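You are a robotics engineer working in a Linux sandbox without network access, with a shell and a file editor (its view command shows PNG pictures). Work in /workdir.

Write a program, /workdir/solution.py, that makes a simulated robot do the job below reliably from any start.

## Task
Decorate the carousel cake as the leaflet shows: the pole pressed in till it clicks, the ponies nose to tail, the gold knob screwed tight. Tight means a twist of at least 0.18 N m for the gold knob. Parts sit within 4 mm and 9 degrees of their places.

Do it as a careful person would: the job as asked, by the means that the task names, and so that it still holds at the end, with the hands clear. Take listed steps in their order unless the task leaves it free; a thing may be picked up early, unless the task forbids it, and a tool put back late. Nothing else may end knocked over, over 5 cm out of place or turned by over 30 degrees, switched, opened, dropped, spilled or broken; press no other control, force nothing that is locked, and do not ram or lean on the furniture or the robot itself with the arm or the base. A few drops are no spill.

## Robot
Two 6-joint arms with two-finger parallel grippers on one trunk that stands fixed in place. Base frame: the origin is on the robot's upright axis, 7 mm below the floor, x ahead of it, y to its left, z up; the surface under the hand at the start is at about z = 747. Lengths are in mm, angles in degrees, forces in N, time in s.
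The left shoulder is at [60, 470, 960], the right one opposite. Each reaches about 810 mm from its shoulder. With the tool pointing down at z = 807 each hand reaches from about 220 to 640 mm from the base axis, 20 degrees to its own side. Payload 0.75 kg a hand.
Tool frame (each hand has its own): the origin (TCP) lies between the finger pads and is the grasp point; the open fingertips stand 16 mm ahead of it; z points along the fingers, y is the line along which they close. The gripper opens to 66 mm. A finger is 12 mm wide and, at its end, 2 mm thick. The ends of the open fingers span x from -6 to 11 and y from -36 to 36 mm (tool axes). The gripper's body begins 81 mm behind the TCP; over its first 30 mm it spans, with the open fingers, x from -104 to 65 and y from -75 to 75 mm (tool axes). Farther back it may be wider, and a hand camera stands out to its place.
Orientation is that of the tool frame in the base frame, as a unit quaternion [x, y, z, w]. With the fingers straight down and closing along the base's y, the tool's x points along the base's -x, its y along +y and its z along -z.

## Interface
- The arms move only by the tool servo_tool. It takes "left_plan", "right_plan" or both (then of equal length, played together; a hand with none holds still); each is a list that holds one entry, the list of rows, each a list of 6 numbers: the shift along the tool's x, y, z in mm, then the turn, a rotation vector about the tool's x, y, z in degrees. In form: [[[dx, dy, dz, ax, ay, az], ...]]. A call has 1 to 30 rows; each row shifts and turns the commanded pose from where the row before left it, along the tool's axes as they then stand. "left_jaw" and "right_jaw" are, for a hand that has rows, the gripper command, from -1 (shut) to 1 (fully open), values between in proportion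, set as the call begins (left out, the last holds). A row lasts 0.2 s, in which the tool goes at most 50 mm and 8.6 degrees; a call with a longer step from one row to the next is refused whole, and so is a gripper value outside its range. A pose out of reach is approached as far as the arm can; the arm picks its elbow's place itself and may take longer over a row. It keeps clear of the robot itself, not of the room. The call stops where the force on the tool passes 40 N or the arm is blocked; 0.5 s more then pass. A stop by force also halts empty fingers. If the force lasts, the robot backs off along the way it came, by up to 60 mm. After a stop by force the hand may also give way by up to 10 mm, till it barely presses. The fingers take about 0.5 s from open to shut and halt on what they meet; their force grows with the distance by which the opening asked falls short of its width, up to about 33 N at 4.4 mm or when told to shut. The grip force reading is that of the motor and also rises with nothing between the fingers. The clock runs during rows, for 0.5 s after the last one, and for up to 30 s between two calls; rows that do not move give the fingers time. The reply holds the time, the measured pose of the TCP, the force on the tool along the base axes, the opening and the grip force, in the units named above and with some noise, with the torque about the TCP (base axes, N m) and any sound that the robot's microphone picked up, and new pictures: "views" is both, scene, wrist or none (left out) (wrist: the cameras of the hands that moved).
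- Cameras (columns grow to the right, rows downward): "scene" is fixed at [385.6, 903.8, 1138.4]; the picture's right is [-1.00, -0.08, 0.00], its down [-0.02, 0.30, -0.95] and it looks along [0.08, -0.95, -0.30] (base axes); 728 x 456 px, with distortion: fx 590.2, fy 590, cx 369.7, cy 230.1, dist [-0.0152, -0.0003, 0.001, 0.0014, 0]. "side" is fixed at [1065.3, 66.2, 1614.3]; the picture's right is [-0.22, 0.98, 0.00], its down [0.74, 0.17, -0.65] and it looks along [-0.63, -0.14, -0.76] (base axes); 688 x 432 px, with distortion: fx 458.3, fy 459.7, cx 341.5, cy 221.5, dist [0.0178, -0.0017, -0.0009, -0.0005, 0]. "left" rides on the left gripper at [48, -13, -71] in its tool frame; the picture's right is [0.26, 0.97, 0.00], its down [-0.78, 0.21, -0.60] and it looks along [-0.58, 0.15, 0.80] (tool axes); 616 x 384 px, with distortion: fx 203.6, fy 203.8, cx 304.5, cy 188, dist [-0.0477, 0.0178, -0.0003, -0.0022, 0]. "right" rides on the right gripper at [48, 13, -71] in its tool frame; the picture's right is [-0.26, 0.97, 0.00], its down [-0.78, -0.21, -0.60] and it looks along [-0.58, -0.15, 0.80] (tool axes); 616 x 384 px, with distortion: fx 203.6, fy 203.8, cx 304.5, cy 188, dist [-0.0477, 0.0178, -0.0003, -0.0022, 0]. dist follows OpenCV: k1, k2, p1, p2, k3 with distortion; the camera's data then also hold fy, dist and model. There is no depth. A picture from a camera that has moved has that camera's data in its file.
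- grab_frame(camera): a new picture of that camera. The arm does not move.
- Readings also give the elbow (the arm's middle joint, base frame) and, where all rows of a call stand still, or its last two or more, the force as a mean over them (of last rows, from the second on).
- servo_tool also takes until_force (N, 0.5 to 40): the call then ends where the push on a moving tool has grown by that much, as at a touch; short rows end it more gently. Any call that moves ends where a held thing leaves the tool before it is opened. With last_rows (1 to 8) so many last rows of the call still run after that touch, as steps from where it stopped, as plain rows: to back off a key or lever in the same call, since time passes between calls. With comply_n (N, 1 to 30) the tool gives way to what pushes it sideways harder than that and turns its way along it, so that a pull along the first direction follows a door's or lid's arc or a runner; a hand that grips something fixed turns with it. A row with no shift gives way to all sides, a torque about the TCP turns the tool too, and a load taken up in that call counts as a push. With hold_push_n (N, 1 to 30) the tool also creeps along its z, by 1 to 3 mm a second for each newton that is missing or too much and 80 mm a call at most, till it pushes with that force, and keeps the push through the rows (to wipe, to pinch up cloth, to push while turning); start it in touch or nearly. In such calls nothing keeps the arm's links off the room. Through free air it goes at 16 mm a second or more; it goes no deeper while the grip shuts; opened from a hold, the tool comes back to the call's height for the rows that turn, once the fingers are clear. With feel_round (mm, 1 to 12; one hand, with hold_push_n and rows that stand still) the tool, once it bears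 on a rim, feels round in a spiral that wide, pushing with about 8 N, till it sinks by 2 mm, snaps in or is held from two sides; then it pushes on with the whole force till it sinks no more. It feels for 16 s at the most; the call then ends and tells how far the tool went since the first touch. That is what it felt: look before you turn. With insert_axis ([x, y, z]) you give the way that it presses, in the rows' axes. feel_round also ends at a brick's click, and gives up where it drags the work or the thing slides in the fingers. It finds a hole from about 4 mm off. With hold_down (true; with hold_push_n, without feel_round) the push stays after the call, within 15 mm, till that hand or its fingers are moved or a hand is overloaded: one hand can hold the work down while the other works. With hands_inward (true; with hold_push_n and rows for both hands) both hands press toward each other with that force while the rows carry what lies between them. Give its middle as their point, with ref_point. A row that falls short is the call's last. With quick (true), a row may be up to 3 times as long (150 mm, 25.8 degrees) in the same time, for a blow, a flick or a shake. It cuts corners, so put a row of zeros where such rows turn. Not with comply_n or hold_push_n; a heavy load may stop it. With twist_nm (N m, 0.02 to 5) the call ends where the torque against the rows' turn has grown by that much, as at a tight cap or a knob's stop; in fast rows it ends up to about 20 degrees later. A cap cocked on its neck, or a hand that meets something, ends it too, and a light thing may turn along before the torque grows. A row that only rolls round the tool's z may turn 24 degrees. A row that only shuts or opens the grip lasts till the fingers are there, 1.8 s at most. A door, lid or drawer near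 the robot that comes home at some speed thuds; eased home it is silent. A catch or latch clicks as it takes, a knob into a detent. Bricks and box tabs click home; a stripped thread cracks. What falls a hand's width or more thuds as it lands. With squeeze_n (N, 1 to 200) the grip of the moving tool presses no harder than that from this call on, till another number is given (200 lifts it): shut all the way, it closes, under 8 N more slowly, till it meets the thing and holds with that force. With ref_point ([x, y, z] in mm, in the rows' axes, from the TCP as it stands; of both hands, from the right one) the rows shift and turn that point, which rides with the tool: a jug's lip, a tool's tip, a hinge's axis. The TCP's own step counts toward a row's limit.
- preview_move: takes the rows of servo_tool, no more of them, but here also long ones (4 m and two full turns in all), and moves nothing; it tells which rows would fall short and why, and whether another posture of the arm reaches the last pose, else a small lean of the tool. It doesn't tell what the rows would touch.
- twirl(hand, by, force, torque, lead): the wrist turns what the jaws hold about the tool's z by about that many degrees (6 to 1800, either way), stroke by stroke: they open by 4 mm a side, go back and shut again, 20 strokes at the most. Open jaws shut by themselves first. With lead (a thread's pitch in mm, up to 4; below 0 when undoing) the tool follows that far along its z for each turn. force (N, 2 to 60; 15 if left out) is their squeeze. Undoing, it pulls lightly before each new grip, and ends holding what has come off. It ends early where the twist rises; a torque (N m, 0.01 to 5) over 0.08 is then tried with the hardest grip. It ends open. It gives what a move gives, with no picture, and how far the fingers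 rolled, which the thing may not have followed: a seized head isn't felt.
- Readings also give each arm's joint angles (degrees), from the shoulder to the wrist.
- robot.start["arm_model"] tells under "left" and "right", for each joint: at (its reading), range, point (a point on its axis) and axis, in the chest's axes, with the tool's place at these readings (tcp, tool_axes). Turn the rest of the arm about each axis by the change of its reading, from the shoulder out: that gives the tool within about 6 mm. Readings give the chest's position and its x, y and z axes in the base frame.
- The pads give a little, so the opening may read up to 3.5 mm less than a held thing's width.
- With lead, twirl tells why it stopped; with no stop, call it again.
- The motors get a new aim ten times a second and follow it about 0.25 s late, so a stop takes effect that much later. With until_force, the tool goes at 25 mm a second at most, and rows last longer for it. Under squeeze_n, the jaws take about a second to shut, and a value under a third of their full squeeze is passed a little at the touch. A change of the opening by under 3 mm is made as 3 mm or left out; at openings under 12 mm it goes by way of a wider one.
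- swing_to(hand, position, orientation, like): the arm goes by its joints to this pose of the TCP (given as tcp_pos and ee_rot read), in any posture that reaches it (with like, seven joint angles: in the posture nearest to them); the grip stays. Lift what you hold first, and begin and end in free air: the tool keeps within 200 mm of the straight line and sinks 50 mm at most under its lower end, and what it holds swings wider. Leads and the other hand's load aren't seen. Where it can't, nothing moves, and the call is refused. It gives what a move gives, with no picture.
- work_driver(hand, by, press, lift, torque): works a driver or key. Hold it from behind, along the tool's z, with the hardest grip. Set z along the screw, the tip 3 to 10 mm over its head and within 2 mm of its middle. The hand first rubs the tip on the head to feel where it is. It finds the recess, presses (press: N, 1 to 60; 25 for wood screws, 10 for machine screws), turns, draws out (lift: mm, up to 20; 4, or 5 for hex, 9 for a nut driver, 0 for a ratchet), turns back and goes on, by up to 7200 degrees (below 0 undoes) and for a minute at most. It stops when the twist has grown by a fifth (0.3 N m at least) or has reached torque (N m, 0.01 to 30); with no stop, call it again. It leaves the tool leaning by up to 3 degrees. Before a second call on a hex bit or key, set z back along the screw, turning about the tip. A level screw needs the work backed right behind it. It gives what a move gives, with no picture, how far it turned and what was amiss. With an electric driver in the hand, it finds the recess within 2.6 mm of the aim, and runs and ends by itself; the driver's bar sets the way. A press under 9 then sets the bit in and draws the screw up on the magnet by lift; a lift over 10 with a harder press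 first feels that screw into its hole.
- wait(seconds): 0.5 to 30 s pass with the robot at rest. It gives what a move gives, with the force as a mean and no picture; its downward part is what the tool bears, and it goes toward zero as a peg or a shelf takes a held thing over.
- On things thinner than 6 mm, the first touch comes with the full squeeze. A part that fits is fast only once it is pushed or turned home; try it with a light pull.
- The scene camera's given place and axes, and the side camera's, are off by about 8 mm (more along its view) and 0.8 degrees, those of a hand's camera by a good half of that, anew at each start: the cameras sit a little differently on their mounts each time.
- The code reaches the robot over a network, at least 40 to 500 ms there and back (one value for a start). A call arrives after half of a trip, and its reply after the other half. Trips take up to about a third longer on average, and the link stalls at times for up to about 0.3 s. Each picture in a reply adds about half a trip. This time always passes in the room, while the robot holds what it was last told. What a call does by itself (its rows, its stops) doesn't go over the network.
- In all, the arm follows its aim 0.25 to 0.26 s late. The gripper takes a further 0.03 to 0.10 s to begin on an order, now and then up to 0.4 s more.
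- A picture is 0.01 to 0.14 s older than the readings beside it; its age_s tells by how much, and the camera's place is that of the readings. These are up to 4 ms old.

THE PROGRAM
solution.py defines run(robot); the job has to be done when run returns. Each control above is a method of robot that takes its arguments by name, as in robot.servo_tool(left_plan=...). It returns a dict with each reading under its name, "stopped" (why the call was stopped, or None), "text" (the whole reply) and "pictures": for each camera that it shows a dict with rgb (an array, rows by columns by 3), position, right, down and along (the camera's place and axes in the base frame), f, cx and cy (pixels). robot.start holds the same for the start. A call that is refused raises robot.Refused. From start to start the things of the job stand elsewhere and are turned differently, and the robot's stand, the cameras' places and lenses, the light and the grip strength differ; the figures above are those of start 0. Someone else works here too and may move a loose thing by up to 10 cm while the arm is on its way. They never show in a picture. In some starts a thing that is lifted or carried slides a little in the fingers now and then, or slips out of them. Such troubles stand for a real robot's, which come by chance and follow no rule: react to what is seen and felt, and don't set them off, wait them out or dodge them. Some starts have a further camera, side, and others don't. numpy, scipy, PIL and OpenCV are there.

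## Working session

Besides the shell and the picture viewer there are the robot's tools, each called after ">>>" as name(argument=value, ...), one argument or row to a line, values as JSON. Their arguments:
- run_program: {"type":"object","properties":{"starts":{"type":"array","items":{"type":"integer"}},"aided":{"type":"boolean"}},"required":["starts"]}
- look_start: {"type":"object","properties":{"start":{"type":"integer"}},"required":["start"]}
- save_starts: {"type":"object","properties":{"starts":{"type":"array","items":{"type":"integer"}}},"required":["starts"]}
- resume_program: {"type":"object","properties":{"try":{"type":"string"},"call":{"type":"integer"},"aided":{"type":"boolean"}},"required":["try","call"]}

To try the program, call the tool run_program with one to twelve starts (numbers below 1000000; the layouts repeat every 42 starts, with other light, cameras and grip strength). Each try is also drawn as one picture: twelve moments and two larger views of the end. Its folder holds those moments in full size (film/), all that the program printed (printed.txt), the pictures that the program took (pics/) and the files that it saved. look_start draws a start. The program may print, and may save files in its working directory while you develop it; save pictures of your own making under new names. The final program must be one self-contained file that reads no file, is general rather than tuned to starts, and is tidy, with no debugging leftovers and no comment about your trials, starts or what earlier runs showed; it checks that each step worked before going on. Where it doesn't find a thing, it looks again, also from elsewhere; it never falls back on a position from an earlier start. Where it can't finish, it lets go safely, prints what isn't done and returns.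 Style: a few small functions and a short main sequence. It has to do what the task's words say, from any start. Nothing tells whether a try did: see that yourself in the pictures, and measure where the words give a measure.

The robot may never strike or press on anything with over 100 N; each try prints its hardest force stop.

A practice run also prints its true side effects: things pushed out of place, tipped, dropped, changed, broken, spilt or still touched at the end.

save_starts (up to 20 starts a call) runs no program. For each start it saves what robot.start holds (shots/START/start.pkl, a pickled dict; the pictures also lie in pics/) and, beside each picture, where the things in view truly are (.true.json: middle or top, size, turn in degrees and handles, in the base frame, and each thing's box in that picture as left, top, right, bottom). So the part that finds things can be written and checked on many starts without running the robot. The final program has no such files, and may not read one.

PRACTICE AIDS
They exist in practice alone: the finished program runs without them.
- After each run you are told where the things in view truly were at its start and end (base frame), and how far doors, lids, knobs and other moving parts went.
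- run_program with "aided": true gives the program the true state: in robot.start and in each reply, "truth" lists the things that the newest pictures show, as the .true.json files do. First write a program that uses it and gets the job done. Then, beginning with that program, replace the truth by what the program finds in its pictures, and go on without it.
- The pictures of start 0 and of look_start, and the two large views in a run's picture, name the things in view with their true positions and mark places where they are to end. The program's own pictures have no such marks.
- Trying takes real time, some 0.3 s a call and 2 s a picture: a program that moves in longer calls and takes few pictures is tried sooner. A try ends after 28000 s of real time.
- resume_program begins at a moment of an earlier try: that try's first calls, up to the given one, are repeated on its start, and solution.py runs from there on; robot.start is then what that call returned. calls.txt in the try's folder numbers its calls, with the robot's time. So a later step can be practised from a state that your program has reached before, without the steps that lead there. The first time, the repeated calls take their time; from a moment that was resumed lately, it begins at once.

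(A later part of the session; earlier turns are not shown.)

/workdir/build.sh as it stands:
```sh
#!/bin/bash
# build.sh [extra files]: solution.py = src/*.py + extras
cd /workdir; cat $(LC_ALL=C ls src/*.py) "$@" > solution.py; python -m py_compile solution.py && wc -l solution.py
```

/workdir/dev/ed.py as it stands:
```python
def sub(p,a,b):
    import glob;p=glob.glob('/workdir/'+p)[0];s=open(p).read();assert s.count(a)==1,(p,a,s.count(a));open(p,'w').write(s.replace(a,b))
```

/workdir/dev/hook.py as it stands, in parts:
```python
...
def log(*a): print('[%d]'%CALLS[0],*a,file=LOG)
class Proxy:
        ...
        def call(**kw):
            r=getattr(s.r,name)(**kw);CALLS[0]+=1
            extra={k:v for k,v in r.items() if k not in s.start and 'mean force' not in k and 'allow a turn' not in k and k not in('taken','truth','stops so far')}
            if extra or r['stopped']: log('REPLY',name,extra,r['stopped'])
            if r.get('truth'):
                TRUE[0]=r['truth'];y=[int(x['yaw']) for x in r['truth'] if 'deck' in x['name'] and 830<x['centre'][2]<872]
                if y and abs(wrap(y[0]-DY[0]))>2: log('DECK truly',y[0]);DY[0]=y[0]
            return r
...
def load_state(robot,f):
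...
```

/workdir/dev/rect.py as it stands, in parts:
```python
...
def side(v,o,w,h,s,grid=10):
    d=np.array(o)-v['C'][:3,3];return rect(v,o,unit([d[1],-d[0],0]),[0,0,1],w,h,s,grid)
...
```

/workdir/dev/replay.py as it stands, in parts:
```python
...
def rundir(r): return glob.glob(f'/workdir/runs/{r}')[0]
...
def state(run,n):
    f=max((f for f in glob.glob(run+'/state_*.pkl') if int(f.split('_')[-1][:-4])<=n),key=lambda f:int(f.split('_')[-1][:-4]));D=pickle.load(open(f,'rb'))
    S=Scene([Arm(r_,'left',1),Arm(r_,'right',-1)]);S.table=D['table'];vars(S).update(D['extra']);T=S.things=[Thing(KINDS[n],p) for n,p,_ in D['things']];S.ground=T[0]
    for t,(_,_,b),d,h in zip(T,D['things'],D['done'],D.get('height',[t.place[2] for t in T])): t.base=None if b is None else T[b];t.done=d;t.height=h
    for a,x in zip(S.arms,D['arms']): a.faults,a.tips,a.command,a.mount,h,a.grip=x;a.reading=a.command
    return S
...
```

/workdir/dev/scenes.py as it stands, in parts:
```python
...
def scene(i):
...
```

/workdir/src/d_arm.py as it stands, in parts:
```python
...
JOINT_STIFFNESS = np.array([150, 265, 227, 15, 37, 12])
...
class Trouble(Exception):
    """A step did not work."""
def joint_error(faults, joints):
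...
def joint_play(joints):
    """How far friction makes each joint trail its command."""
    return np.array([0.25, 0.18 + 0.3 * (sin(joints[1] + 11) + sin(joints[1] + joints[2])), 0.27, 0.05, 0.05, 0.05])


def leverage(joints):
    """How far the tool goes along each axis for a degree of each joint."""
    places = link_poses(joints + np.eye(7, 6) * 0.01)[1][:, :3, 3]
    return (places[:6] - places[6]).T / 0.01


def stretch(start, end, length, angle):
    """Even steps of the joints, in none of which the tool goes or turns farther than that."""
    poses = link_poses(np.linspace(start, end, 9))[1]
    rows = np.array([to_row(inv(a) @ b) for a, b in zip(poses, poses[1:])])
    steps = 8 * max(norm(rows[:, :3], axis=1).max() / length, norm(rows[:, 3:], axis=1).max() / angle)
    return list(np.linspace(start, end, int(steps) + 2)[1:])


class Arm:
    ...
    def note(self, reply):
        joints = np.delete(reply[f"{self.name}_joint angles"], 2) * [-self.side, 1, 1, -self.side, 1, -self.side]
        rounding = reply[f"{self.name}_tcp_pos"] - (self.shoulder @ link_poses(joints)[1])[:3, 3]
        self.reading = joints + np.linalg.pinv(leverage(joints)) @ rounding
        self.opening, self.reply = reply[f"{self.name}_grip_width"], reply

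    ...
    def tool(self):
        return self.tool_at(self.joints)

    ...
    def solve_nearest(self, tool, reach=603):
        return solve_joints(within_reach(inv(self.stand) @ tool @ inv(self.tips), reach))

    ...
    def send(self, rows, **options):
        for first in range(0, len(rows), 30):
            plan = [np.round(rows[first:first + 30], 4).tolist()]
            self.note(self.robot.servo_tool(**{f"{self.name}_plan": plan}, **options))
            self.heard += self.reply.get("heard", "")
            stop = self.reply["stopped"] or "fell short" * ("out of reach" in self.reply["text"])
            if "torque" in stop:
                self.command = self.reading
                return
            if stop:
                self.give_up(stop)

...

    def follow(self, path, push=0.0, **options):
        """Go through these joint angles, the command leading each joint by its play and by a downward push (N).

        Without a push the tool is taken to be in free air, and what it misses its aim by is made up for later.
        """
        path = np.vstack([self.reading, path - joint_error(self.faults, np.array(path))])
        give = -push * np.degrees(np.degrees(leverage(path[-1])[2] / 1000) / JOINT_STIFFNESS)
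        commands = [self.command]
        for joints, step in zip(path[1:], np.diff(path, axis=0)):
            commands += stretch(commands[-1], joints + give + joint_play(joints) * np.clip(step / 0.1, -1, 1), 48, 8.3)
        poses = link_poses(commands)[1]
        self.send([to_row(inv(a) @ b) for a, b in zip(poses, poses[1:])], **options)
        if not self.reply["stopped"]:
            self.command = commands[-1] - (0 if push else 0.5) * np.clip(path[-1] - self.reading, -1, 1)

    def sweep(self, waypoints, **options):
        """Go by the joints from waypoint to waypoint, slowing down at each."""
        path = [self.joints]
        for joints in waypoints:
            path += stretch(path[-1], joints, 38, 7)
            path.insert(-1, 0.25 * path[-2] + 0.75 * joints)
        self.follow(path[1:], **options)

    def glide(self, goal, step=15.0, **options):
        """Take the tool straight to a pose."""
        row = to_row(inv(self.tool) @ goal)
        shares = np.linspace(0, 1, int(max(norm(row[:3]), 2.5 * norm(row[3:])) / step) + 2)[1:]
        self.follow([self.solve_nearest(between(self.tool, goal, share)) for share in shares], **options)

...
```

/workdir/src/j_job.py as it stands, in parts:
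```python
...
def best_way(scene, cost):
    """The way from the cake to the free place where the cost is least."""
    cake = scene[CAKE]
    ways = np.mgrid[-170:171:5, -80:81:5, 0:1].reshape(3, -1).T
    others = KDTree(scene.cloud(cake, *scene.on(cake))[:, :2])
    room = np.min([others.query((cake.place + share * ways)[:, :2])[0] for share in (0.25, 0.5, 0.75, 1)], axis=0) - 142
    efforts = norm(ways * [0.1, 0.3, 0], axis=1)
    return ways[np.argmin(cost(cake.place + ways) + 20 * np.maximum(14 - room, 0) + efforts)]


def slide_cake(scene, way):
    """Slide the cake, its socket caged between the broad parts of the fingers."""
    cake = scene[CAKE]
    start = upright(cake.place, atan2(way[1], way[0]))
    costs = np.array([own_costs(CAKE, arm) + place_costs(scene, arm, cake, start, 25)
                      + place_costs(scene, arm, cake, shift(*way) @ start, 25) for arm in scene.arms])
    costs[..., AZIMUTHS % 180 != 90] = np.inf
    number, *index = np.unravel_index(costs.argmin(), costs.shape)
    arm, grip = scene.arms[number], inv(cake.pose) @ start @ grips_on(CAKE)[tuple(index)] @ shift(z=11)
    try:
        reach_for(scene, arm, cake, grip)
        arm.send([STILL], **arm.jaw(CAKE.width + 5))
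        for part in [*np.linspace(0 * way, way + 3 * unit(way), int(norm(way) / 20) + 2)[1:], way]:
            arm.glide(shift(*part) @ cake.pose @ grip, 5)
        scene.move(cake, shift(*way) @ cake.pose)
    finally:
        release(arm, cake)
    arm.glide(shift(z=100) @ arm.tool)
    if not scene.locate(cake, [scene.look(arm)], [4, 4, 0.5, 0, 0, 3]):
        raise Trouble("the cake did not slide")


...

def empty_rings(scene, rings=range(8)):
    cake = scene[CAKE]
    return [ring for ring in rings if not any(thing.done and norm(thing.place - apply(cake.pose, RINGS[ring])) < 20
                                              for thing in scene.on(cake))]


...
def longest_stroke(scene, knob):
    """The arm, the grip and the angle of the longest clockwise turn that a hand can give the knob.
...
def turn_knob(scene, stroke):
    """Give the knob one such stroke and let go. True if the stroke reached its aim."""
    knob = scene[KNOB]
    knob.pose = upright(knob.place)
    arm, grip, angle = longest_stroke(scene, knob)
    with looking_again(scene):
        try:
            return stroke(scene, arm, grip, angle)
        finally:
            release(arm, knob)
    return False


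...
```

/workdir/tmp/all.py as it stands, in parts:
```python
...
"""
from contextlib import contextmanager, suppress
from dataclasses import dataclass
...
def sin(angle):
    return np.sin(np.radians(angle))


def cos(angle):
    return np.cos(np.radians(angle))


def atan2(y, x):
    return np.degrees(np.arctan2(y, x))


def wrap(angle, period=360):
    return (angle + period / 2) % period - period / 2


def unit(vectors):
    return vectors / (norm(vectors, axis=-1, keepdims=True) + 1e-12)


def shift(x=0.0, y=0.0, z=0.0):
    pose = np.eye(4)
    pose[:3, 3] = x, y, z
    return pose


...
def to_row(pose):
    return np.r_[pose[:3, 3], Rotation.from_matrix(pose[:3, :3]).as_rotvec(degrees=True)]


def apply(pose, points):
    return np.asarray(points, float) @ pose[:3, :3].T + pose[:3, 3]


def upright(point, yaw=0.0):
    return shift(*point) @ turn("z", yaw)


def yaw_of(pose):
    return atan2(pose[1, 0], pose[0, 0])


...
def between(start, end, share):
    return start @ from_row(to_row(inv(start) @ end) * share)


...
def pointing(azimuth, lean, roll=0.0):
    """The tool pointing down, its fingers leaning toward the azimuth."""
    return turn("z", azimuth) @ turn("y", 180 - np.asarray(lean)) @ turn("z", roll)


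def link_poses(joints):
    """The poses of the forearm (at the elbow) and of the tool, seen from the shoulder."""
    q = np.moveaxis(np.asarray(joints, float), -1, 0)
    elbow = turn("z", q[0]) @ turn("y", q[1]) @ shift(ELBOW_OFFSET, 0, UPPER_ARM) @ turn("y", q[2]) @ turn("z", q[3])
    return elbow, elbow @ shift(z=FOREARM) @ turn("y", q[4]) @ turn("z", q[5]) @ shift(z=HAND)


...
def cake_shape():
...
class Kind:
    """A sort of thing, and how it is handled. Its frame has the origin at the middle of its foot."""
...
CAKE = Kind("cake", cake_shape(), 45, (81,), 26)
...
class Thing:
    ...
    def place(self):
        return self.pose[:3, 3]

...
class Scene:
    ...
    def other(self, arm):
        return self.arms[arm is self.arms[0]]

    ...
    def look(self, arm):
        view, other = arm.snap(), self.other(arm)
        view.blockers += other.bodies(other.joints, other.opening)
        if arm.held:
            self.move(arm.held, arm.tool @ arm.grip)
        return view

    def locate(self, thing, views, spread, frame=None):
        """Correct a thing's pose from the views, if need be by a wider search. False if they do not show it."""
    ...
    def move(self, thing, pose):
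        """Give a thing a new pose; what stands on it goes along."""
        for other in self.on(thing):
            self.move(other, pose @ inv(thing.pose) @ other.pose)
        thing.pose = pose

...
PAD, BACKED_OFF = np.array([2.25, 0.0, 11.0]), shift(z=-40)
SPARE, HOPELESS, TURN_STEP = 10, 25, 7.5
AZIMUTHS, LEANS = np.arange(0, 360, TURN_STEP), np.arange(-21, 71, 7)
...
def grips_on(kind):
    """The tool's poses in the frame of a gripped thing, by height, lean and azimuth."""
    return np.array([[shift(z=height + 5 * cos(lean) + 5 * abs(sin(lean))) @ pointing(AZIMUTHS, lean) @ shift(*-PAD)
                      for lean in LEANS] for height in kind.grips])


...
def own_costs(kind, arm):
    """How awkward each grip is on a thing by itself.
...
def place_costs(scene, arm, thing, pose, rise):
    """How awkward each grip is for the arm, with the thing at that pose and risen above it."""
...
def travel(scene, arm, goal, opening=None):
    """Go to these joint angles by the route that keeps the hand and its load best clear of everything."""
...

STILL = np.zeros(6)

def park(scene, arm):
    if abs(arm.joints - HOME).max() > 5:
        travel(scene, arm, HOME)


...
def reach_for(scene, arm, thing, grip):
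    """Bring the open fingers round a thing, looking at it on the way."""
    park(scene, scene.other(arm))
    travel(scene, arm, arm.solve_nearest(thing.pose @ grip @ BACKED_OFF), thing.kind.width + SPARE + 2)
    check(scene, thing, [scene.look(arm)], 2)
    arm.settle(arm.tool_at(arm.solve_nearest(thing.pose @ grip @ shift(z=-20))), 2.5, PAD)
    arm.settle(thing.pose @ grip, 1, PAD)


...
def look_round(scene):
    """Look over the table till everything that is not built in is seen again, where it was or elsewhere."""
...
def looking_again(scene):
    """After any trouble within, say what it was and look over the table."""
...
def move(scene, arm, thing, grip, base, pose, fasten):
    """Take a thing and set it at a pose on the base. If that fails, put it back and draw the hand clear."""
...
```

```bash
cd /workdir && ./lg 063_start127 240 256 'locate .* [0-9][0-9] seen' | cut -c1-150;  ./lg 063_start127 296 306 'locate .* [0-9][0-9] seen' | cut -c1-150; ./lg 063_start127 346 356 'locate .* [0-9][0-9] seen' | cut -c1-150
```

```text
[241] settle 0.9 calls 2 err [0.5 -0.4 0.0]
[242] glide {'push': 0.5} err [0.9 0.2 1.3] F [0.1, -1.0, 6.2] open 22.8
[243] glide {'push': 1.5} err [0.9 0.3 1.3] F [0.1, -1.4, 9.6] open 22.8
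[244] glide {'push': 2.5} err [1.1 0.0 0.8] F [1.2, 0.8, 9.0] open 23.0
[246] glide {} err [-2.4 -1.4 -1.7] F [-0.6, 0.7, -6.4] open 33.7
[247] locate yellow meringue 1 seen 0.8 d [0.5 -0.2 0.0] dtilt 0.0 at [230.5 -112.2 730.9] tilt 0.0 yaw -90.0
[247] moved yellow meringue [0.2 0.5 0.0 0. 0. 0.]
[247] PLAN yellow meringue 2 cost 8.5 left lean 14 h 12 from [231. -112. 731.] to cake [397. 132. 743.] turn 6
[247] PLAN yellow meringue 6 cost 8.5 left lean 14 h 12 from [231. -112. 731.] to cake [397. 132. 743.] turn 6
[251] locate yellow meringue 1 seen 0.7 d [-0.0 -1.5 0.2] dtilt 0.0 at [230.5 -113.7 731.1] tilt 0.0 yaw -90.0
[253] settle 2.5 calls 2 err [0.4 1.2 -2.7]
[255] REPLY servo_tool {'left hand out of reach, approached as far as the arm can': "row 1 (row 1: the arm would meet the robot's body; short by 4.0 m
[255] TROUBLE the left arm fell short
[298] PLAN yellow meringue 2 cost 14.2 left lean 14 h 12 from [231. -113. 732.] to cake [396. 131. 743.] turn -2
[298] PLAN yellow meringue 6 cost 14.2 left lean 14 h 12 from [231. -113. 732.] to cake [396. 131. 743.] turn -2
[301] locate yellow meringue 1 seen 0.9 d [-0.4 -0.2 0.1] dtilt 0.0 at [230.7 -113.6 731.] tilt 0.0 yaw -90.0
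[304] settle 2.5 calls 3 err [0.1 -0.4 -1.9]
[305] REPLY servo_tool {'left hand out of reach, approached as far as the arm can': "row 2 (row 2: the arm would meet the robot's body; short by 3.0 m
[305] TROUBLE the left arm fell short
[348] PLAN yellow meringue 2 cost 19.9 left lean 14 h 12 from [231. -113. 731.] to cake [396. 131. 743.] turn 6
[348] PLAN yellow meringue 6 cost 15.9 right lean 0 h 10 from [231. -113. 731.] to cake [235. 69. 743.] turn -17
[350] locate yellow meringue 1 seen 0.9 d [-0.3 1.3 0.1] dtilt 0.0 at [230.7 -112. 731.0] tilt 0.0 yaw -90.0
[352] settle 2.5 calls 2 err [1.9 -0.7 -1.3]
[353] settle 1 calls 1 err [0.1 -0.0 0.7]
[354] grasp opening 23.1
[355] glide {} err [-0.0 -1.2 -1.8] F [-1.2, 0.0, -5.4] open 23.1
[356] settle 3 calls 0 err [-0.5 -1.2 4.7]
```

```bash
cd /workdir && cat dev/replay.py | head -60; ls runs/063_start132 runs/063_start132/film; grep -n "^\[967\] REPLY\|^\[1113\] REPLY" runs/063_start132/log.txt | cut -c1-900
```

```text
import sys,os;sys.path.insert(0,'/workdir')
from dev.lib import *
import dev.lib as L
KINDS={k.name:k for k in vars(L).values() if isinstance(k,Kind)}
def rundir(r): return glob.glob(f'/workdir/runs/{r}')[0]
def view(run,n):
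    f,c,lens,pose,B,o1,o2,side=pickle.load(open(f'{run}/view/{n:04d}.pkl','rb'));rgb=np.ascontiguousarray(cv2.imread(f'{run}/view/{n:04d}.png')[::-1,::-1,::-1])
    return View(dict(rgb=rgb,f=f[0],fy=f[1],cx=c[0]+.5,cy=c[1]+.5,dist=lens),pose,zip([hand_shape(round(o1)),FOREARM_SHAPE,hand_shape(round(o2),side),FOREARM_SHAPE],B))
src=open('/workdir/dev/hook.py').read();exec(src[src.index('def overlay'):src.index('def _locate')])
class R_: pass
r_=R_();r_.start=pickle.load(open('/workdir/shots/0/start.pkl','rb'))
def state(run,n):
    f=max((f for f in glob.glob(run+'/state_*.pkl') if int(f.split('_')[-1][:-4])<=n),key=lambda f:int(f.split('_')[-1][:-4]));D=pickle.load(open(f,'rb'))
    S=Scene([Arm(r_,'left',1),Arm(r_,'right',-1)]);S.table=D['table'];vars(S).update(D['extra']);T=S.things=[Thing(KINDS[n],p) for n,p,_ in D['things']];S.ground=T[0]
    for t,(_,_,b),d,h in zip(T,D['things'],D['done'],D.get('height',[t.place[2] for t in T])): t.base=None if b is None else T[b];t.done=d;t.height=h
    for a,x in zip(S.arms,D['arms']): a.faults,a.tips,a.command,a.mount,h,a.grip=x;a.reading=a.command
    return S
def at_fit(run,n,k=0):
    S=state(run,n);snap,i,V,spread,frame,S.table=pickle.load(open(sorted(glob.glob(f'{run}/fit/{n:04d}_????.pkl'))[k],'rb'))
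    for t,(_,p) in zip(S.things,snap): t.pose=p
    return S,S.things[i],[view(run,v) for v in V],spread,frame
runs/063_start132:
calls.txt
film
film.png
fit
log.txt
pics
printed.txt
solution.py
state_1010.pkl
state_1062.pkl
state_1111.pkl
state_1156.pkl
state_120.pkl
state_1203.pkl
state_1248.pkl
state_1293.pkl
state_1338.pkl
state_136.pkl
state_1383.pkl
state_152.pkl
state_171.pkl
state_192.pkl
state_229.pkl
state_254.pkl
state_296.pkl
state_312.pkl
state_326.pkl
state_371.pkl
state_394.pkl
state_436.pkl
state_44.pkl
state_470.pkl
state_499.pkl
state_529.pkl
state_553.pkl
state_575.pkl
state_596.pkl
state_61.pkl
state_618.pkl
state_642.pkl
state_662.pkl
state_704.pkl
state_733.pkl
state_757.pkl
state_78.pkl
state_878.pkl
state_900.pkl
state_957.pkl
truth_end.pkl
view

runs/063_start132/film:
00_0s.png
01_52s.png
02_146s.png
03_243s.png
04_384s.png
05_598s.png
06_826s.png
07_1077s.png
08_1331s.png
09_1646s.png
10_2045s.png
11_2495s.png
768:[967] REPLY servo_tool {'stops so far': '1, the hardest at 40 N', 'stopped in row 1 (left hand)': 'the force on the tool passed its limit at 40 N (the readings are from after the stop); the commanded pose is now the measured one'} stopped in row 1 (left hand): the force on the tool passed its limit at 40 N (the readings are from after the stop); the commanded pose is now the measured one
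921:[1113] REPLY servo_tool {'stops so far': '4, the hardest at 41 N', 'stopped in row 24 (left hand)': 'the force on the tool passed its limit at 41 N (the readings are from after the stop); the commanded pose is now the measured one'} stopped in row 24 (left hand): the force on the tool passed its limit at 41 N (the readings are from after the stop); the commanded pose is now the measured one
```

View /workdir/runs/063_start132/view/0960.png

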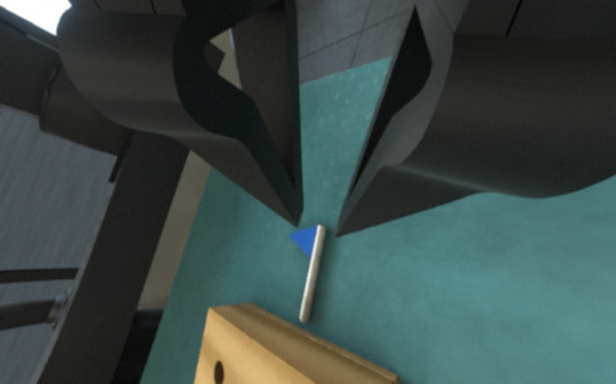

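```bash
cd /workdir && for r in 060_start108 061_start106 062_start106 064_start129 065_start129 066_start129; do echo == $r; head -c 1300 runs/$r/printed.txt; done; ./lg 063_start129 345 366 'locate .* [0-9][0-9] seen' | cut -c1-130; tail -22 runs/065_start129/solution.py
```

```text
== 060_start108
Looking again: the yellow meringue is not where it should be.
== 061_start106
start 0,-1,1,-6,1,2 | set_canopy 0,-1,1,-6,1,2 | screw_knob -1,-1,0,-7,1,1 | tighten_knob 0,-1,1,-8,2,2 | == 062_start106
start 0,-1,1,-6,1,2 ['1.2', '-3.2', '0.4', '1.6', '-0.1', '-1.3']
look_round 0,-1,1,-6,1,2 ['-0.6', '-1.2', '0.4', '-5.2', '2.2', '1.7']
line_up_ponies 0,-1,1,-2,2,2 ['-0.4', '-1.2', '1.3', '-1.8', '1.3', '2.0']
look_round 0,-1,1,-2,2,2 ['-0.4', '-1.4', '2.1', '-3.1', '0.6', '2.6']
== 064_start129
[([390.0, 22.0, 786.0], 0), ([443.0, -385.0, 755.0], 0), ([438.0, -91.0, 767.0], 0), ([503.0, 71.0, 767.0], 0)]
[([390.0, 22.0, 786.0], 0), ([443.0, -385.0, 755.0], 0), ([438.0, -91.0, 767.0], 0), ([503.0, 71.0, 767.0], 0)]
== 065_start129
29.5 28.8 1/0 0/5 0/1 0/0 0/0 0/0 0/0 0/1 0/1 0/0 0/0 0/0 0/1 0/1 0/0 0/0 0/0 0/0 0/0 0/0
33 32.4 0/0 2/1 1/16 0/4 0/0 0/0 0/1 0/0 0/1 0/0 0/0 0/0 0/1 0/1 0/0 0/0 0/0 0/0 0/1 0/0
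31 30.0 0/0 0/0 0/1 0/1 0/0 0/0 0/0 0/1 0/1 0/0 0/0 0/0 0/1 0/1 0/0 0/0 0/0 0/1 0/1 0/0
29.5 28.6 0/0 0/0 0/1 0/0 0/0 0/0 1/0 3/1 3/1 1/1 1/0 1/0 0/0 0/1 0/0 0/0 1/0 4/1 5/0 1/2
Traceback (most recent call last):
  File "solution.py", line 1831, in run
    arm.send([STILL],**arm.jaw(gap+5));arm.send([STILL]*2,**arm.jaw(gap));out=[]
    ~~~~~~~~^^^^^^^^^^^^^^^^^^^^^^^^^^
  File "solution.py", line 660, in send
    self.give_up(stop)
    ~~~~~~~~~~~~^^^^^^
  File "solution.py", line 665, in give_up
    raise Trouble(f"the {self.name} arm {reason}")
<run_path>.Trouble: the left arm fell short
== 066_start129
135 741,831,786 F1 z18.6| 741,831,786 F4 z12.1| 741,831,786 F-2 z11.7| 738,832,785 F-2 z11.3| 736,832,784 F8 z10.6| 733,833,783 F9 z9.8| 730,835,782 F13 z9.0| 729,835,782 F13 z8.7|
90 741,831,786 F0 z18.0| 741,831,786 F5 z12.0| 741,831,786 F-0 z11.6| 741,831,786 F1 z11.7| 740,830,785 F4 z11.3| 740,830,785 F11 z10.7| 740,830,785 F12 z10.5| 740,830,785 F17 z10.4|
[345] locate cake 1 seen 0.9 d [-0.7 -1.4 0.2] dtilt 0.0 at [387.5 24.3 738.7] tilt 0.0 yaw 1.3
[345] CAKE at [387.5 24.3 738.7]
[348] locate cake 1 seen 0.9 d [0.0 -0.1 -1.5] dtilt 0.0 at [387.5 24.1 737.6] tilt 0.0 yaw 1.1
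[351] settle 2.5 calls 3 err [1.3 0.8 -0.7]
[353] settle 1 calls 2 err [0.3 -0.4 0.9]
[355] glide {} err [-11.1 -7.0 -0.7] F [-12.3, 10.1, 1.3] open 32.6
[356] glide {} err [-9.2 -5.7 -0.6] F [-12.9, 9.2, 1.4] open 29.5
[357] glide {} err [-7.8 -6.6 -0.1] F [-13.2, 9.0, 0.8] open 29.5
[358] glide {} err [-4.2 -5.3 0.1] F [6.9, -15.2, -2.1] open 29.5
[360] glide {} err [12.2 7.8 -0.7] F [10.1, -11.1, -2.2] open 35.5
[361] glide {} err [4.5 4.9 -1.6] F [0.0, -0.1, -5.2] open 35.5
[362] locate cake 1 seen 0.7 d [-5.4 2.7 0.4] dtilt 0.0 at [427.0 36.8 738.0] tilt 0.0 yaw 1.1
[362] CAKE at [427.0 36.8 738.0]
[362] PLAN pink meringue 2 cost 234.2 right lean 35 h 12 from [441. -383. 740.] to cake [378. 149. 750.] turn 151
[362] PLAN pink meringue 5 cost 7.7 right lean 7 h 11 from [441. -383. 740.] to robot's plinth [242. -4. 739.] turn -113
[365] locate pink meringue 1 seen 0.8 d [0.4 -0.0 0.0] dtilt 0.0 at [441.9 -382.6 739.9] tilt 0.0 yaw 0.0
def run(robot):
    import resource
    try: _RUN(Proxy(robot))
    finally: pickle.dump(TRUE[0],open('truth_end.pkl','wb'));log('END %.0fs cpu %.0f mem %d'%(time.time()-T0,time.process_time(),resource.getrusage(0).ru_maxrss/1000))

def run(robot):
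    P=Proxy(robot);S=load_state(P,'/workdir/runs/063_start129/state_345.pkl');arm=S.arms[0];last={}
    arm.command=arm.reading
    u=unit(arm.tool[:3,1]*[1,1,0]);u*=np.sign(u[0]);t0=arm.tool
    def state():
        T=P.grab_frame(camera='scene')['truth'];c=[t for t in T if 'cake' in t['name']][0];ch=0
        for t in T:
            r=np.subtract(t['centre'],c['centre'])
            if 'mering' in t['name'] and norm(r)<150:
                k=int(atan2(r[1],r[0])%360//45);y=t['yaw']-c['yaw'];ch=max(ch,abs(wrap(y-last.get(k,y))));last[k]=y
        return '%d/%d'%(741-c['foot_top_z'][0],ch)
    for gap in (29.5,33,31,29.5,28.5,27.5):
        arm.send([STILL],**arm.jaw(gap+5));arm.send([STILL]*2,**arm.jaw(gap));out=[]
        for rep in range(2):
            for d in (13,26,39,50,36,24,12,0,-12,0):
                arm.glide(shift(*u*d)@t0,5);out.append(state())
        print(gap,arm.opening,*out)
```

```bash
cd /workdir && cat > dev/slide_test.py <<'EOF'

def run(robot):
    P=Proxy(robot);S=load_state(P,'/workdir/runs/063_start129/state_345.pkl');arm=S.arms[0]
    T=P.grab_frame(camera='scene')['truth']
    print([(t['name'][:6],t['centre'],t['foot_top_z'][0]) for t in T if 'cake' in t['name'] or 'mering' in t['name']])
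EOF
./build.sh dev/hook.py dev/slide_test.py
```

```text
1822 solution.py
```

>>> resume_program(
  try="063_start129",
  call=359,
  aided=true,
)

```text
start 129: the program ran to its end; ended at 665 s after 2 calls; force stops 0; side effects: fair cake is still touched; fair meringue does not stay where it was left; picture: runs/067_start129/film.png
truly, at the start (base frame, mm): carousel ring cake middle [458.0, 52.0, 786.0], turned -87.0 degrees; carousel deck middle [520.0, 306.0, 749.0], turned -73.0 degrees; carousel barrel middle [697.0, -395.0, 777.0], turned -84.0 degrees; white sugar pony middle [582.0, -147.0, 786.0], turned -94.0 degrees; pink sugar pony middle [521.0, -221.0, 786.0], turned -94.0 degrees; white sugar pony middle [571.0, -302.0, 786.0], turned -94.0 degrees; pink sugar pony middle [576.0, -224.0, 786.0], turned -94.0 degrees; white sugar pony middle [516.0, -299.0, 786.0], turned -94.0 degrees; pink sugar pony middle [526.0, -143.0, 786.0], turned -94.0 degrees; striped canopy middle [325.0, 296.0, 759.0], turned -86.0 degrees; blue flag middle [402.0, 449.0, 772.0], turned -68.0 degrees; pink meringue middle [443.0, -385.0, 755.0], turned 180.0 degrees; yellow meringue middle [441.0, -169.0, 755.0], turned -134.0 degrees; pink meringue middle [283.0, -387.0, 755.0], turned 44.0 degrees; yellow meringue middle [258.0, -30.0, 755.0], turned 52.0 degrees; pink meringue middle [414.0, -284.0, 755.0], turned 89.0 degrees
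truly, at the end (base frame, mm): carousel ring cake middle [427.0, 33.0, 786.0], turned -89.0 degrees; carousel deck middle [520.0, 306.0, 749.0], turned -73.0 degrees; carousel barrel middle [697.0, -395.0, 777.0], turned -84.0 degrees; white sugar pony middle [582.0, -147.0, 786.0], turned -94.0 degrees; pink sugar pony middle [521.0, -221.0, 786.0], turned -94.0 degrees; white sugar pony middle [571.0, -302.0, 786.0], turned -94.0 degrees; pink sugar pony middle [576.0, -224.0, 786.0], turned -94.0 degrees; white sugar pony middle [516.0, -299.0, 786.0], turned -94.0 degrees; pink sugar pony middle [526.0, -143.0, 786.0], turned -94.0 degrees; striped canopy middle [325.0, 296.0, 759.0], turned -86.0 degrees; blue flag middle [402.0, 449.0, 772.0], turned -68.0 degrees; pink meringue middle [443.0, -385.0, 755.0], turned 180.0 degrees; yellow meringue middle [538.0, -11.0, 767.0], turned -94.0 degrees; pink meringue middle [649.0, -126.0, 753.0], turned -47.0 degrees; yellow meringue middle [382.0, -81.0, 767.0], turned -44.0 degrees; pink meringue middle [536.0, 82.0, 769.0], turned -32.0 degrees
[('carous', [427.0, 33.0, 786.0], 739.0), ('pink m', [443.0, -385.0, 755.0], 741.0), ('yellow', [539.0, -10.0, 768.0], 754.0), ('pink m', [641.0, -117.0, 753.0], 740.0), ('yellow', [382.0, -81.0, 767.0], 753.0), ('pink m', [537.0, 83.0, 767.0], 753.0)]
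```

```bash
cd /workdir && cp -r src tmp/src_socket && cat dev/ed.py && python - <<'EOF'
from dev.ed import sub
sub('src/b_shapes2*','''    spins: tuple = ()       # turns to try when it is looked for, since it spins easily
''','''    spins: tuple = ()       # turns to try when it is looked for, since it spins easily
    behind: float = 0       # for a thing that is pushed: how far behind its axis the fingers come down
''')
sub('src/b_shapes2*','CAKE = Kind("cake", cake_shape(), 45, (81,), 26)','CAKE = Kind("cake", cake_shape(), 45, (3.5,), behind=160)')
sub('src/b_shapes2*','360, (36,), 5, 14, spins','360, (36, 18), 5, 14, spins')
sub('src/g_*','''    return np.array([[shift(z=height + 5 * cos(lean) + 5 * abs(sin(lean))) @ pointing(AZIMUTHS, lean) @ shift(*-PAD)
                      for lean in LEANS] for height in kind.grips])''','''    return np.array([[shift(-kind.behind, 0, height + 5 * cos(lean) + 5 * abs(sin(lean))) @ pointing(AZIMUTHS, lean)
                      @ shift(*-PAD) for lean in LEANS] for height in kind.grips])''')
sub('src/g_*','''        costs += 30 * abs(sin(AZIMUTHS)) + 3 * np.outer(LEANS < 14, AZIMUTHS == 180)
''','''        costs[0] += 30 * abs(sin(AZIMUTHS)) + 3 * np.outer(LEANS < 14, AZIMUTHS == 180)
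    if kind is CAKE:   # fingers that trail would ride up over the rim
        costs += 20 * np.maximum(0.3 - np.outer(sin(LEANS), cos(AZIMUTHS)), 0) ** 2
''')
sub('src/g_*','''    for index in zip(*np.nonzero(costs + own_costs(thing.kind, arm) < HOPELESS)):
''','''    costs[costs + own_costs(thing.kind, arm) > HOPELESS] = np.inf
    for index in zip(*np.nonzero(costs < np.inf)):
''')
EOF
./build.sh; cat dev/lib.py | head; cat > tmp/rim.py <<'EOF'
from dev.replay import *
import time
def pushes(scene,way):
    cake=scene[CAKE];start=cake.pose;costs=np.array([own_costs(CAKE,a) for a in scene.arms])
    for part in (way,0*way):
        scene.move(cake,shift(*part)@start);frame=upright(cake.place,atan2(way[1],way[0]))
        costs=costs+[place_costs(scene,a,cake,frame,25) for a in scene.arms]
    n,_,l,a=np.unravel_index(costs.argmin(),costs.shape)
    return '%s%.1f(%d,%d)'%('LR'[n],costs.min(),LEANS[l],wrap(AZIMUTHS[a]))
for r in sys.argv[1:]:
    run=rundir(r);L_=open(run+'/log.txt').read().split('\n');ns=[int(l[1:l.index(']')]) for l in L_ if 'CAKE at' in l]
    xs=[state(run,n)[CAKE].place[0] for n in ns];k=int(np.argmin(xs))
    S=state(run,ns[0]-1);t=time.time();print(r,S[CAKE].place.round(),'pull',*['%d:%s'%(h,pushes(S,40*np.array([cos(180+h),sin(180+h),0]))) for h in (-60,-45,-30,-15,0,15,30,45,60)])
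    S=state(run,ns[k+1]-1);print('   ',S[CAKE].place.round(),'push',*['%d:%s'%(h,pushes(S,40*np.array([cos(h),sin(h),0]))) for h in (-60,-45,-30,-15,0,15,30,45,60)],'%.0fs'%(time.time()-t),state(run,ns[-1])[CAKE].place.round())
EOF
for r in 063_start129 063_start127 063_start130 063_start131 063_start132 059_start112 059_start103 059_start106; do python tmp/rim.py $r > tmp/rim_$r.txt & done; wait; cat tmp/rim_0*.txt
```

```text
def sub(p,a,b):
    import glob;p=glob.glob('/workdir/'+p)[0];s=open(p).read();assert s.count(a)==1,(p,a,s.count(a));open(p,'w').write(s.replace(a,b))
1720 solution.py
import glob,pickle,sys,time
exec(compile(''.join(open(f).read() for f in sorted(glob.glob('/workdir/src/*.py'))),'/workdir/tmp/all.py','exec'))
open('/workdir/tmp/all.py','w').write(''.join(open(f).read() for f in sorted(glob.glob('/workdir/src/*.py'))))
np.set_printoptions(precision=2,suppress=True,linewidth=170)
from dev.plot import sheet,panel
def overlay(view,bodies,table,size=400,others=[],centre=None,half=None,label=''):
    O=[(Outline(view,s,p,others+[b for b in bodies if b[1] is not p],table),p) for s,p in bodies];O=[(o,p) for o,p in O if len(o.points)]
    px=np.concatenate([o.pixels(p) for o,p in O]) if O else np.array([[100,0],[500,384.]])
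    c=(px.min(0)+px.max(0))/2 if centre is None else view.project(np.array(centre,float));half=half or np.ptp(px,axis=0).max()/2+8;s=size/2/half
    im=cv2.warpAffine(view.rgb[...,::-1],np.array([[-s,0,size/2+s*c[0]],[0,-s,size/2+s*c[1]]]),(size,size),flags=cv2.INTER_CUBIC)
059_start103 [ 430. -105.  742.] pull -60:R3.7(14,22) -45:R3.5(21,-52) -30:R4.0(28,-67) -15:R5.6(35,-82) 0:R9.6(28,-97) 15:Linf(-21,0) 30:L10.5(49,90) 45:L5.7(42,67) 60:L4.1(35,52)
    [ 347. -117.  742.] push -60:L3.3(14,-15) -45:L4.3(35,-75) -30:R12.0(21,-127) -15:L85.5(-7,97) 0:R95.7(-7,-82) 15:R91.9(0,-97) 30:R11.5(14,142) 45:R4.4(28,75) 60:R3.6(28,60) 69s [406. -82. 740.]
059_start106 [ 484. -130.  734.] pull -60:R4.6(-7,142) -45:R4.4(21,-75) -30:R5.5(35,-82) -15:R9.6(42,-90) 0:Linf(-21,0) 15:Linf(-21,0) 30:Linf(-21,0) 45:Linf(-21,0) 60:L6.6(42,67)
    [ 350. -126.  735.] push -60:L3.0(21,-37) -45:L3.9(35,-75) -30:R10.4(14,-135) -15:R61.2(0,105) 0:R69.4(0,97) 15:R60.2(0,75) 30:R9.9(28,105) 45:R4.3(28,75) 60:R3.3(28,60) 64s [ 462. -107.  734.]
059_start112 [521. -13. 733.] pull -60:R5.3(28,-75) -45:R8.5(35,-67) -30:Linf(-21,0) -15:Linf(-21,0) 0:Linf(-21,0) 15:Linf(-21,0) 30:Linf(-21,0) 45:L7.3(42,82) 60:L4.6(35,67)
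    [346. -23. 733.] push -60:L3.5(28,-60) -45:L4.7(28,-82) -30:L11.6(14,-150) -15:L72.5(0,105) 0:R94.3(0,97) 15:R71.8(0,-105) 30:R11.3(21,127) 45:R4.7(42,75) 60:R3.5(28,60) 61s [491.   5. 733.]
063_start127 [431.  29. 731.] pull -60:R4.6(21,-67) -45:R5.3(28,-60) -30:R7.5(35,-90) -15:Linf(-21,0) 0:Linf(-21,0) 15:L8.8(42,90) 30:L5.1(42,75) 45:L3.7(35,60) 60:L3.2(21,37)
    [347.  20. 731.] push -60:L3.4(28,-60) -45:L4.7(42,-82) -30:L11.3(21,-127) -15:L93.3(0,105) 0:R130.5(0,97) 15:R94.0(0,-105) 30:R11.4(21,127) 45:R5.1(14,82) 60:R4.0(-14,-127) 69s [402.   8. 730.]
063_start129 [456.  54. 739.] pull -60:R8.7(14,-52) -45:R8.1(28,-90) -30:R11.7(35,-97) -15:Linf(-21,0) 0:Linf(-21,0) 15:L9.4(42,90) 30:L5.3(42,75) 45:L3.7(35,67) 60:L3.3(21,37)
    [348.  15. 739.] push -60:L3.5(28,-60) -45:L4.5(35,-75) -30:L9.9(49,-97) -15:L68.5(0,-82) 0:R99.7(-7,-75) 15:R68.7(0,82) 30:R10.4(28,105) 45:R4.4(14,67) 60:R3.5(28,60) 68s [351.  21. 738.]
063_start130 [ 467. -150.  731.] pull -60:R3.8(14,-30) -45:R3.9(21,-67) -30:R4.7(28,-75) -15:R7.3(35,-82) 0:R14.0(21,-127) 15:Linf(-21,0) 30:Linf(-21,0) 45:Linf(-21,0) 60:L7.0(42,67)
    [ 385. -154.  731.] push -60:L3.2(21,7) -45:L3.5(28,-52) -30:R5.3(-7,120) -15:R6.8(0,-172) 0:R7.4(7,-180) 15:R6.8(0,165) 30:R5.1(28,82) 45:R3.6(28,60) 60:R3.4(28,60) 64s [ 444. -125.  730.]
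063_start131 [ 474. -123.  734.] pull -60:R4.0(14,0) -45:R4.2(21,-52) -30:R5.2(35,-75) -15:R8.8(35,-90) 0:Linf(-21,0) 15:Linf(-21,0) 30:Linf(-21,0) 45:L9.4(49,82) 60:L5.8(42,60)
    [ 367. -135.  735.] push -60:L2.9(14,7) -45:L3.6(35,-67) -30:R5.8(0,-150) -15:R11.6(-14,0) 0:R12.1(-14,0) 15:R12.1(14,150) 30:R5.9(0,150) 45:R4.8(-14,-105) 60:R6.1(21,-82) 66s [ 450. -102.  734.]
063_start132 [448. -70. 747.] pull -60:R3.3(21,-30) -45:R3.6(28,-67) -30:R4.4(35,-75) -15:R7.4(42,-82) 0:Linf(-21,0) 15:Linf(-21,0) 30:L8.7(49,82) 45:L5.1(42,67) 60:L3.8(35,52)
    [ 349. -115.  747.] push -60:L3.1(14,-15) -45:L3.8(21,-60) -30:L9.0(35,-97) -15:R74.3(-7,-67) 0:R107.7(-7,97) 15:R83.9(0,75) 30:R10.1(28,105) 45:R4.0(35,75) 60:R3.4(28,60) 66s [418. -56. 746.]
```

```bash
cd /workdir && python - <<'EOF'
from dev.ed import sub
s=open('src/d_arm.py').read()
a=s.index('    def follow(self');b=s.index('    def sweep(')
s=s[:a]+'''    def rows_along(self, path, push=0.0):
        """Rows through these joint angles, the command leading each joint by its play and by a downward push (N)."""
        path = np.vstack([self.reading, path - joint_error(self.faults, np.array(path))])
        give = -push * np.degrees(np.degrees(leverage(path[-1])[2] / 1000) / JOINT_STIFFNESS)
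        commands = [self.command]
        for joints, step in zip(path[1:], np.diff(path, axis=0)):
            commands += stretch(commands[-1], joints + give + joint_play(joints) * np.clip(step / 0.1, -1, 1), 48, 8.3)
        self.command, poses = commands[-1], link_poses(commands)[1]
        return [to_row(inv(a) @ b).round(4).tolist() for a, b in zip(poses, poses[1:])]

    def follow(self, path, push=0.0, **options):
        """Go through these joint angles. In free air, with no push, what the arm misses them by is made up for later."""
        self.send(self.rows_along(path, push), **options)
        if not (push or self.reply["stopped"]):
            self.command = self.command - 0.5 * np.clip(path[-1] - self.joints, -1, 1)

'''+s[b:]
s=s.replace('''            plan = [np.round(rows[first:first + 30], 4).tolist()]
            self.note(self.robot.servo_tool(**{f"{self.name}_plan": plan}, **options))
''','''            self.note(self.robot.servo_tool(**{f"{self.name}_plan": [rows[first:first + 30]]}, **options))
''')
s+='''

def shift_together(left, right, starts, ends, steps):
    """Take both tools straight from poses to poses, in one call."""
    rows = [arm.rows_along([arm.solve_nearest(between(start, end, (step + 1) / steps)) for step in range(steps)])
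            for arm, start, end in zip((left, right), starts, ends)]
    try:
        left.send(rows[0], right_plan=[rows[1]])
    finally:
        right.note(left.reply)
        if left.reply["stopped"]:
            right.command = right.reading
'''
open('src/d_arm.py','w').write(s)
sub('src/i_*','STILL = np.zeros(6)','STILL = [0.0] * 6')
sub('src/i_*','''    park(scene, scene.other(arm))
    travel(scene, arm, arm.solve_nearest(thing.pose @ grip @ BACKED_OFF)''','''    travel(scene, arm, arm.solve_nearest(thing.pose @ grip @ BACKED_OFF)''')
sub('src/j_*','''    arm, grip, angle = longest_stroke(scene, knob)
    with looking_again(scene):
''','''    arm, grip, angle = longest_stroke(scene, knob)
    with looking_again(scene):
        park(scene, scene.other(arm))
''')
s=open('src/j_job.py').read()
a=s.index('def slide_cake');b=s.index('def empty_rings')
s=s[:a]+'''def rim_grip(scene, arm, way):
    """Where, in the cake's frame, a hand best comes down behind the board's rim on its own side."""
    cake, splays = scene[CAKE], np.array([35, 45, 55, 65])
    headings = atan2(-arm.side * sin(splays), np.sign(way[0]) * cos(splays))
    costs = np.add.outer(((splays - 40) / 12) ** 2, own_costs(CAKE, arm))
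    for pose in (shift(*way) @ cake.pose, cake.pose):
        scene.move(cake, pose)
        costs += [place_costs(scene, arm, cake, upright(cake.place, heading), 25) for heading in headings]
    if costs.min() > HOPELESS:
        raise Trouble(f"the {arm.name} hand cannot get behind the cake")
    number, *index = np.unravel_index(costs.argmin(), costs.shape)
    return inv(cake.pose) @ upright(cake.place, headings[number]) @ grips_on(CAKE)[tuple(index)]


def slide_cake(scene, way):
    """Slide the cake with the fingertips of both hands against its board's rim, where they do not tip it."""
    cake, grips = scene[CAKE], [rim_grip(scene, arm, way) for arm in scene.arms]
    with ExitStack() as afterward:
        for arm, grip in zip(scene.arms, grips):
            afterward.callback(release, arm, cake)
            reach_for(scene, arm, cake, grip)
        starts = [shift(*10 * unit((cake.place - apply(arm.tool, PAD))[:2])) @ arm.tool for arm in scene.arms]
        ends = shift(*way + 5 * unit(way)) @ starts
        shift_together(*scene.arms, starts, ends, min(int(norm(way) / 4), 30))
        scene.move(cake, shift(*way) @ cake.pose)
        shift_together(*scene.arms, ends, cake.pose @ grips, 4)
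    if not scene.locate(cake, [scene.look(arm) for arm in scene.arms], [4, 4, 0.5, 0, 0, 3]):
        raise Trouble("the cake did not slide")


def place_cake(scene, cost):
    """Slide the cake to where the cost is least."""
    look_round(scene)
    for _ in range(3):
        way = best_way(scene, cost)
        if norm(way) > 12:
            with looking_again(scene):
                park(scene, scene.arms[1])
                slide_cake(scene, way)


'''+s[b:]
s=s.replace('''0:1].reshape(3, -1).T
''','''0:1].reshape(3, -1).T
    ways = ways[abs(ways[:, 1]) <= 0.6 * abs(ways[:, 0])]
''')
open('src/j_job.py','w').write(s)
sub('src/a_*','from contextlib import contextmanager, suppress','from contextlib import ExitStack, contextmanager, suppress')
EOF
grep -n "send(\|STILL" src/e_cal*; cat > dev/slide_test.py <<'EOF'

def run(robot):
    P=Proxy(robot);S=load_state(P,'/workdir/runs/063_start129/state_362.pkl');arm=S.arms[0];cake=S[CAKE];last={}
    arm.command=arm.reading;arm.glide(shift(-14,-8,0)@arm.tool,push=.1);arm.command=arm.reading;S.arms[1].command=S.arms[1].reading;arm.glide(arm.tool@shift(z=-90))
    def state():
        T=P.grab_frame(camera='scene')['truth'];c=[t for t in T if 'cake' in t['name']][0];ch=0
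        for t in T:
            r=np.subtract(t['centre'],c['centre'])
            if 'mering' in t['name'] and norm(r)<150:
                k=int((atan2(r[1],r[0])-c['yaw'])%360//45);y=t['yaw']-c['yaw'];ch=max(ch,abs(wrap(y-last.get(k,y))));last[k]=y
        return '%d,%d,%d %d/%d|'%(*c['centre'][:2],c['yaw'],741-c['foot_top_z'][0],ch)
    ST=shift_together;out=[]
    def st(l,r,a,b,n):
        ST(l,r,a,b,n)
        if n>4: out.extend([(apply(x.tool,PAD)-apply(e,PAD)).round().astype(int) for x,e in zip((l,r),b)])
        out.append(state())
    globals()['shift_together']=st;print(state())
    for way in ((-75,-15),(75,15),(-75,-30),(100,40),(-100,0)):
        slide_cake(S,np.array([*way,0.]));print(way,*out,cake.place.round(),'%.0f'%yaw_of(cake.pose));out.clear()
EOF
./build.sh dev/hook.py dev/slide_test.py
```

```text
1862 solution.py
```

>>> resume_program(
  try="063_start129",
  call=359,
  aided=true,
)

```text
start 129: the program crashed; ended at 722 s after 32 calls; force stops 0; side effects: none; picture: runs/068_start129/film.png
truly, at the start (base frame, mm): carousel ring cake middle [458.0, 52.0, 786.0], turned -87.0 degrees; carousel deck middle [520.0, 306.0, 749.0], turned -73.0 degrees; carousel barrel middle [697.0, -395.0, 777.0], turned -84.0 degrees; white sugar pony middle [582.0, -147.0, 786.0], turned -94.0 degrees; pink sugar pony middle [521.0, -221.0, 786.0], turned -94.0 degrees; white sugar pony middle [571.0, -302.0, 786.0], turned -94.0 degrees; pink sugar pony middle [576.0, -224.0, 786.0], turned -94.0 degrees; white sugar pony middle [516.0, -299.0, 786.0], turned -94.0 degrees; pink sugar pony middle [526.0, -143.0, 786.0], turned -94.0 degrees; striped canopy middle [325.0, 296.0, 759.0], turned -86.0 degrees; blue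 flag middle [402.0, 449.0, 772.0], turned -68.0 degrees; pink meringue middle [443.0, -385.0, 755.0], turned 180.0 degrees; yellow meringue middle [441.0, -169.0, 755.0], turned -134.0 degrees; pink meringue middle [283.0, -387.0, 755.0], turned 44.0 degrees; yellow meringue middle [258.0, -30.0, 755.0], turned 52.0 degrees; pink meringue middle [414.0, -284.0, 755.0], turned 89.0 degrees
truly, at the end (base frame, mm): carousel ring cake middle [393.0, 31.0, 786.0], turned -89.0 degrees; carousel deck middle [520.0, 306.0, 749.0], turned -73.0 degrees; carousel barrel middle [697.0, -395.0, 777.0], turned -84.0 degrees; white sugar pony middle [582.0, -147.0, 786.0], turned -94.0 degrees; pink sugar pony middle [521.0, -221.0, 786.0], turned -94.0 degrees; white sugar pony middle [571.0, -302.0, 786.0], turned -94.0 degrees; pink sugar pony middle [576.0, -224.0, 786.0], turned -94.0 degrees; white sugar pony middle [516.0, -299.0, 786.0], turned -94.0 degrees; pink sugar pony middle [526.0, -143.0, 786.0], turned -94.0 degrees; striped canopy middle [325.0, 296.0, 759.0], turned -86.0 degrees; blue flag middle [402.0, 449.0, 772.0], turned -68.0 degrees; pink meringue middle [443.0, -385.0, 755.0], turned 180.0 degrees; yellow meringue middle [506.0, -13.0, 767.0], turned -96.0 degrees; pink meringue middle [680.0, -162.0, 752.0], turned -80.0 degrees; yellow meringue middle [348.0, -81.0, 767.0], turned -45.0 degrees; pink meringue middle [505.0, 79.0, 767.0], turned -38.0 degrees
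427,33,-89 0/0|
(-75, -15) [15  7  9] [13 -9  2] 394,31,-89 1/1| 393,31,-89 1/0| [376.  26. 739.] 9
Traceback (most recent call last):
  File "solution.py", line 1862, in run
    slide_cake(S,np.array([*way,0.]));print(way,*out,cake.place.round(),'%.0f'%yaw_of(cake.pose));out.clear()
    ~~~~~~~~~~^^^^^^^^^^^^^^^^^^^^^^^
  File "solution.py", line 1804, in g
    r=f(*a,**k);after(r,*a,**k);return r
  File "solution.py", line 1511, in slide_cake
    reach_for(scene, arm, cake, grip)
    ~~~~~~~~~^^^^^^^^^^^^^^^^^^^^^^^^
  File "solution.py", line 1273, in reach_for
    check(scene, thing, [scene.look(arm)], 2)
    ~~~~~^^^^^^^^^^^^^^^^^^^^^^^^^^^^^^^^^^^^
  File "solution.py", line 1267, in check
    raise Trouble(f"the {thing.kind.name} is not where it should be")
<run_path>.Trouble: the cake is not where it should be
```

```bash
cd /workdir && ./lg 068_start129 | head -24; ls runs/068_start129/film runs/068_start129/view; sed -n 360,392p runs/068_start129/calls.txt | tr '\n' ';' | sed 's/servo_tool/S/g; s/grab_frame/G/g'
```

```text
[364] glide {'push': 0.1} err [10.4 5.9 -1.0] F [11.3, -12.3, -3.6] open 35.5
[365] glide {} err [-4.3 -1.4 4.8] F [2.1, -2.4, -3.7] open 35.5
[368] locate cake 1 seen 0.6 d [-2.9 -0.6 -0.4] dtilt 0.0 at [424.1 36.2 738.7] tilt 0.0 yaw 1.4
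[370] settle 2.5 calls 2 err [-1.0 -2.1 1.]
[372] settle 1 calls 2 err [-0.5 -0.3 0.6]
[374] locate cake 1 seen 0.7 d [1.5 -0. 0.2] dtilt 0.0 at [425.7 36.2 739.4] tilt 0.0 yaw 0.6
[379] settle 2.5 calls 5 err [-0.4 0.8 1.7]
[380] settle 1 calls 1 err [0.4 -0.1 1.1]
[386] glide {} err [1.2 1.5 1.8] F [9.5, 9.1, -4.2] open 12.5
[388] glide {} err [1.5 -1.1 1.9] F [8.4, -6.3, -5.5] open 11.8
[390] locate cake 2 seen 0.3 d [24.9 5.1 -0.2] dtilt 0.0 at [375.6 26.4 739.1] tilt 0.0 yaw 8.6
[390] CAKE at [375.6 26.4 739.1]
[392] locate cake 1 seen 0.0 FAILED d [0.2 1.2 1.2] dtilt 0.0 at [375.9 27.6 740.4] tilt 0.0 yaw 7.8
[392] TROUBLE the cake is not where it should be
[394] glide {} err [0.4 -2.4 1.0] F [5.3, -5.2, -6.3] open 11.8
runs/068_start129/film:
00_657s.png
01_657s.png
02_668s.png
03_668s.png
04_668s.png
05_699s.png
06_699s.png
07_700s.png
08_700s.png
09_700s.png
10_722s.png
11_722s.png

runs/068_start129/view:
0368.pkl
0368.png
0374.pkl
0374.png
0389.pkl
0389.png
0390.pkl
0390.png
0392.pkl
0392.png
360 665.3 s wait;361 666.3 s S;362 668.3 s S;363 668.4 s G;364 677.3 s S;365 677.5 s G;366 678.7 s S;367 679.5 s S;368 680.5 s S;369 681.3 s S;370 688.5 s S;371 688.6 s G;372 689.6 s S;373 690.4 s S;374 691.3 s S;375 692.1 s S;376 693.0 s S;377 694.0 s S;378 698.4 s S;379 698.5 s G;380 700.0 s S;381 700.1 s G;382 701.2 s S;383 703.0 s S;384 704.1 s S;385 705.9 s S;386 706.0 s G;387 706.2 s G;388 718.5 s S;389 718.6 s G;390 719.8 s S;391 721.6 s S;
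```

```bash
cd /workdir && python - <<'EOF'
import cv2,numpy as np
r='runs/068_start129/'
a=cv2.imread(r+'film/05_699s.png');print(a.shape)
ims=[cv2.resize(cv2.imread(r+f'view/{n:04d}.png'),(440,274)) for n in (368,374,389)]
top=np.hstack(ims);a=cv2.resize(a,(top.shape[1],int(a.shape[0]*top.shape[1]/a.shape[1])))
cv2.imwrite('tmp/a.png',np.vstack([top,a]))
EOF
```

```text
(400, 640, 3)
```

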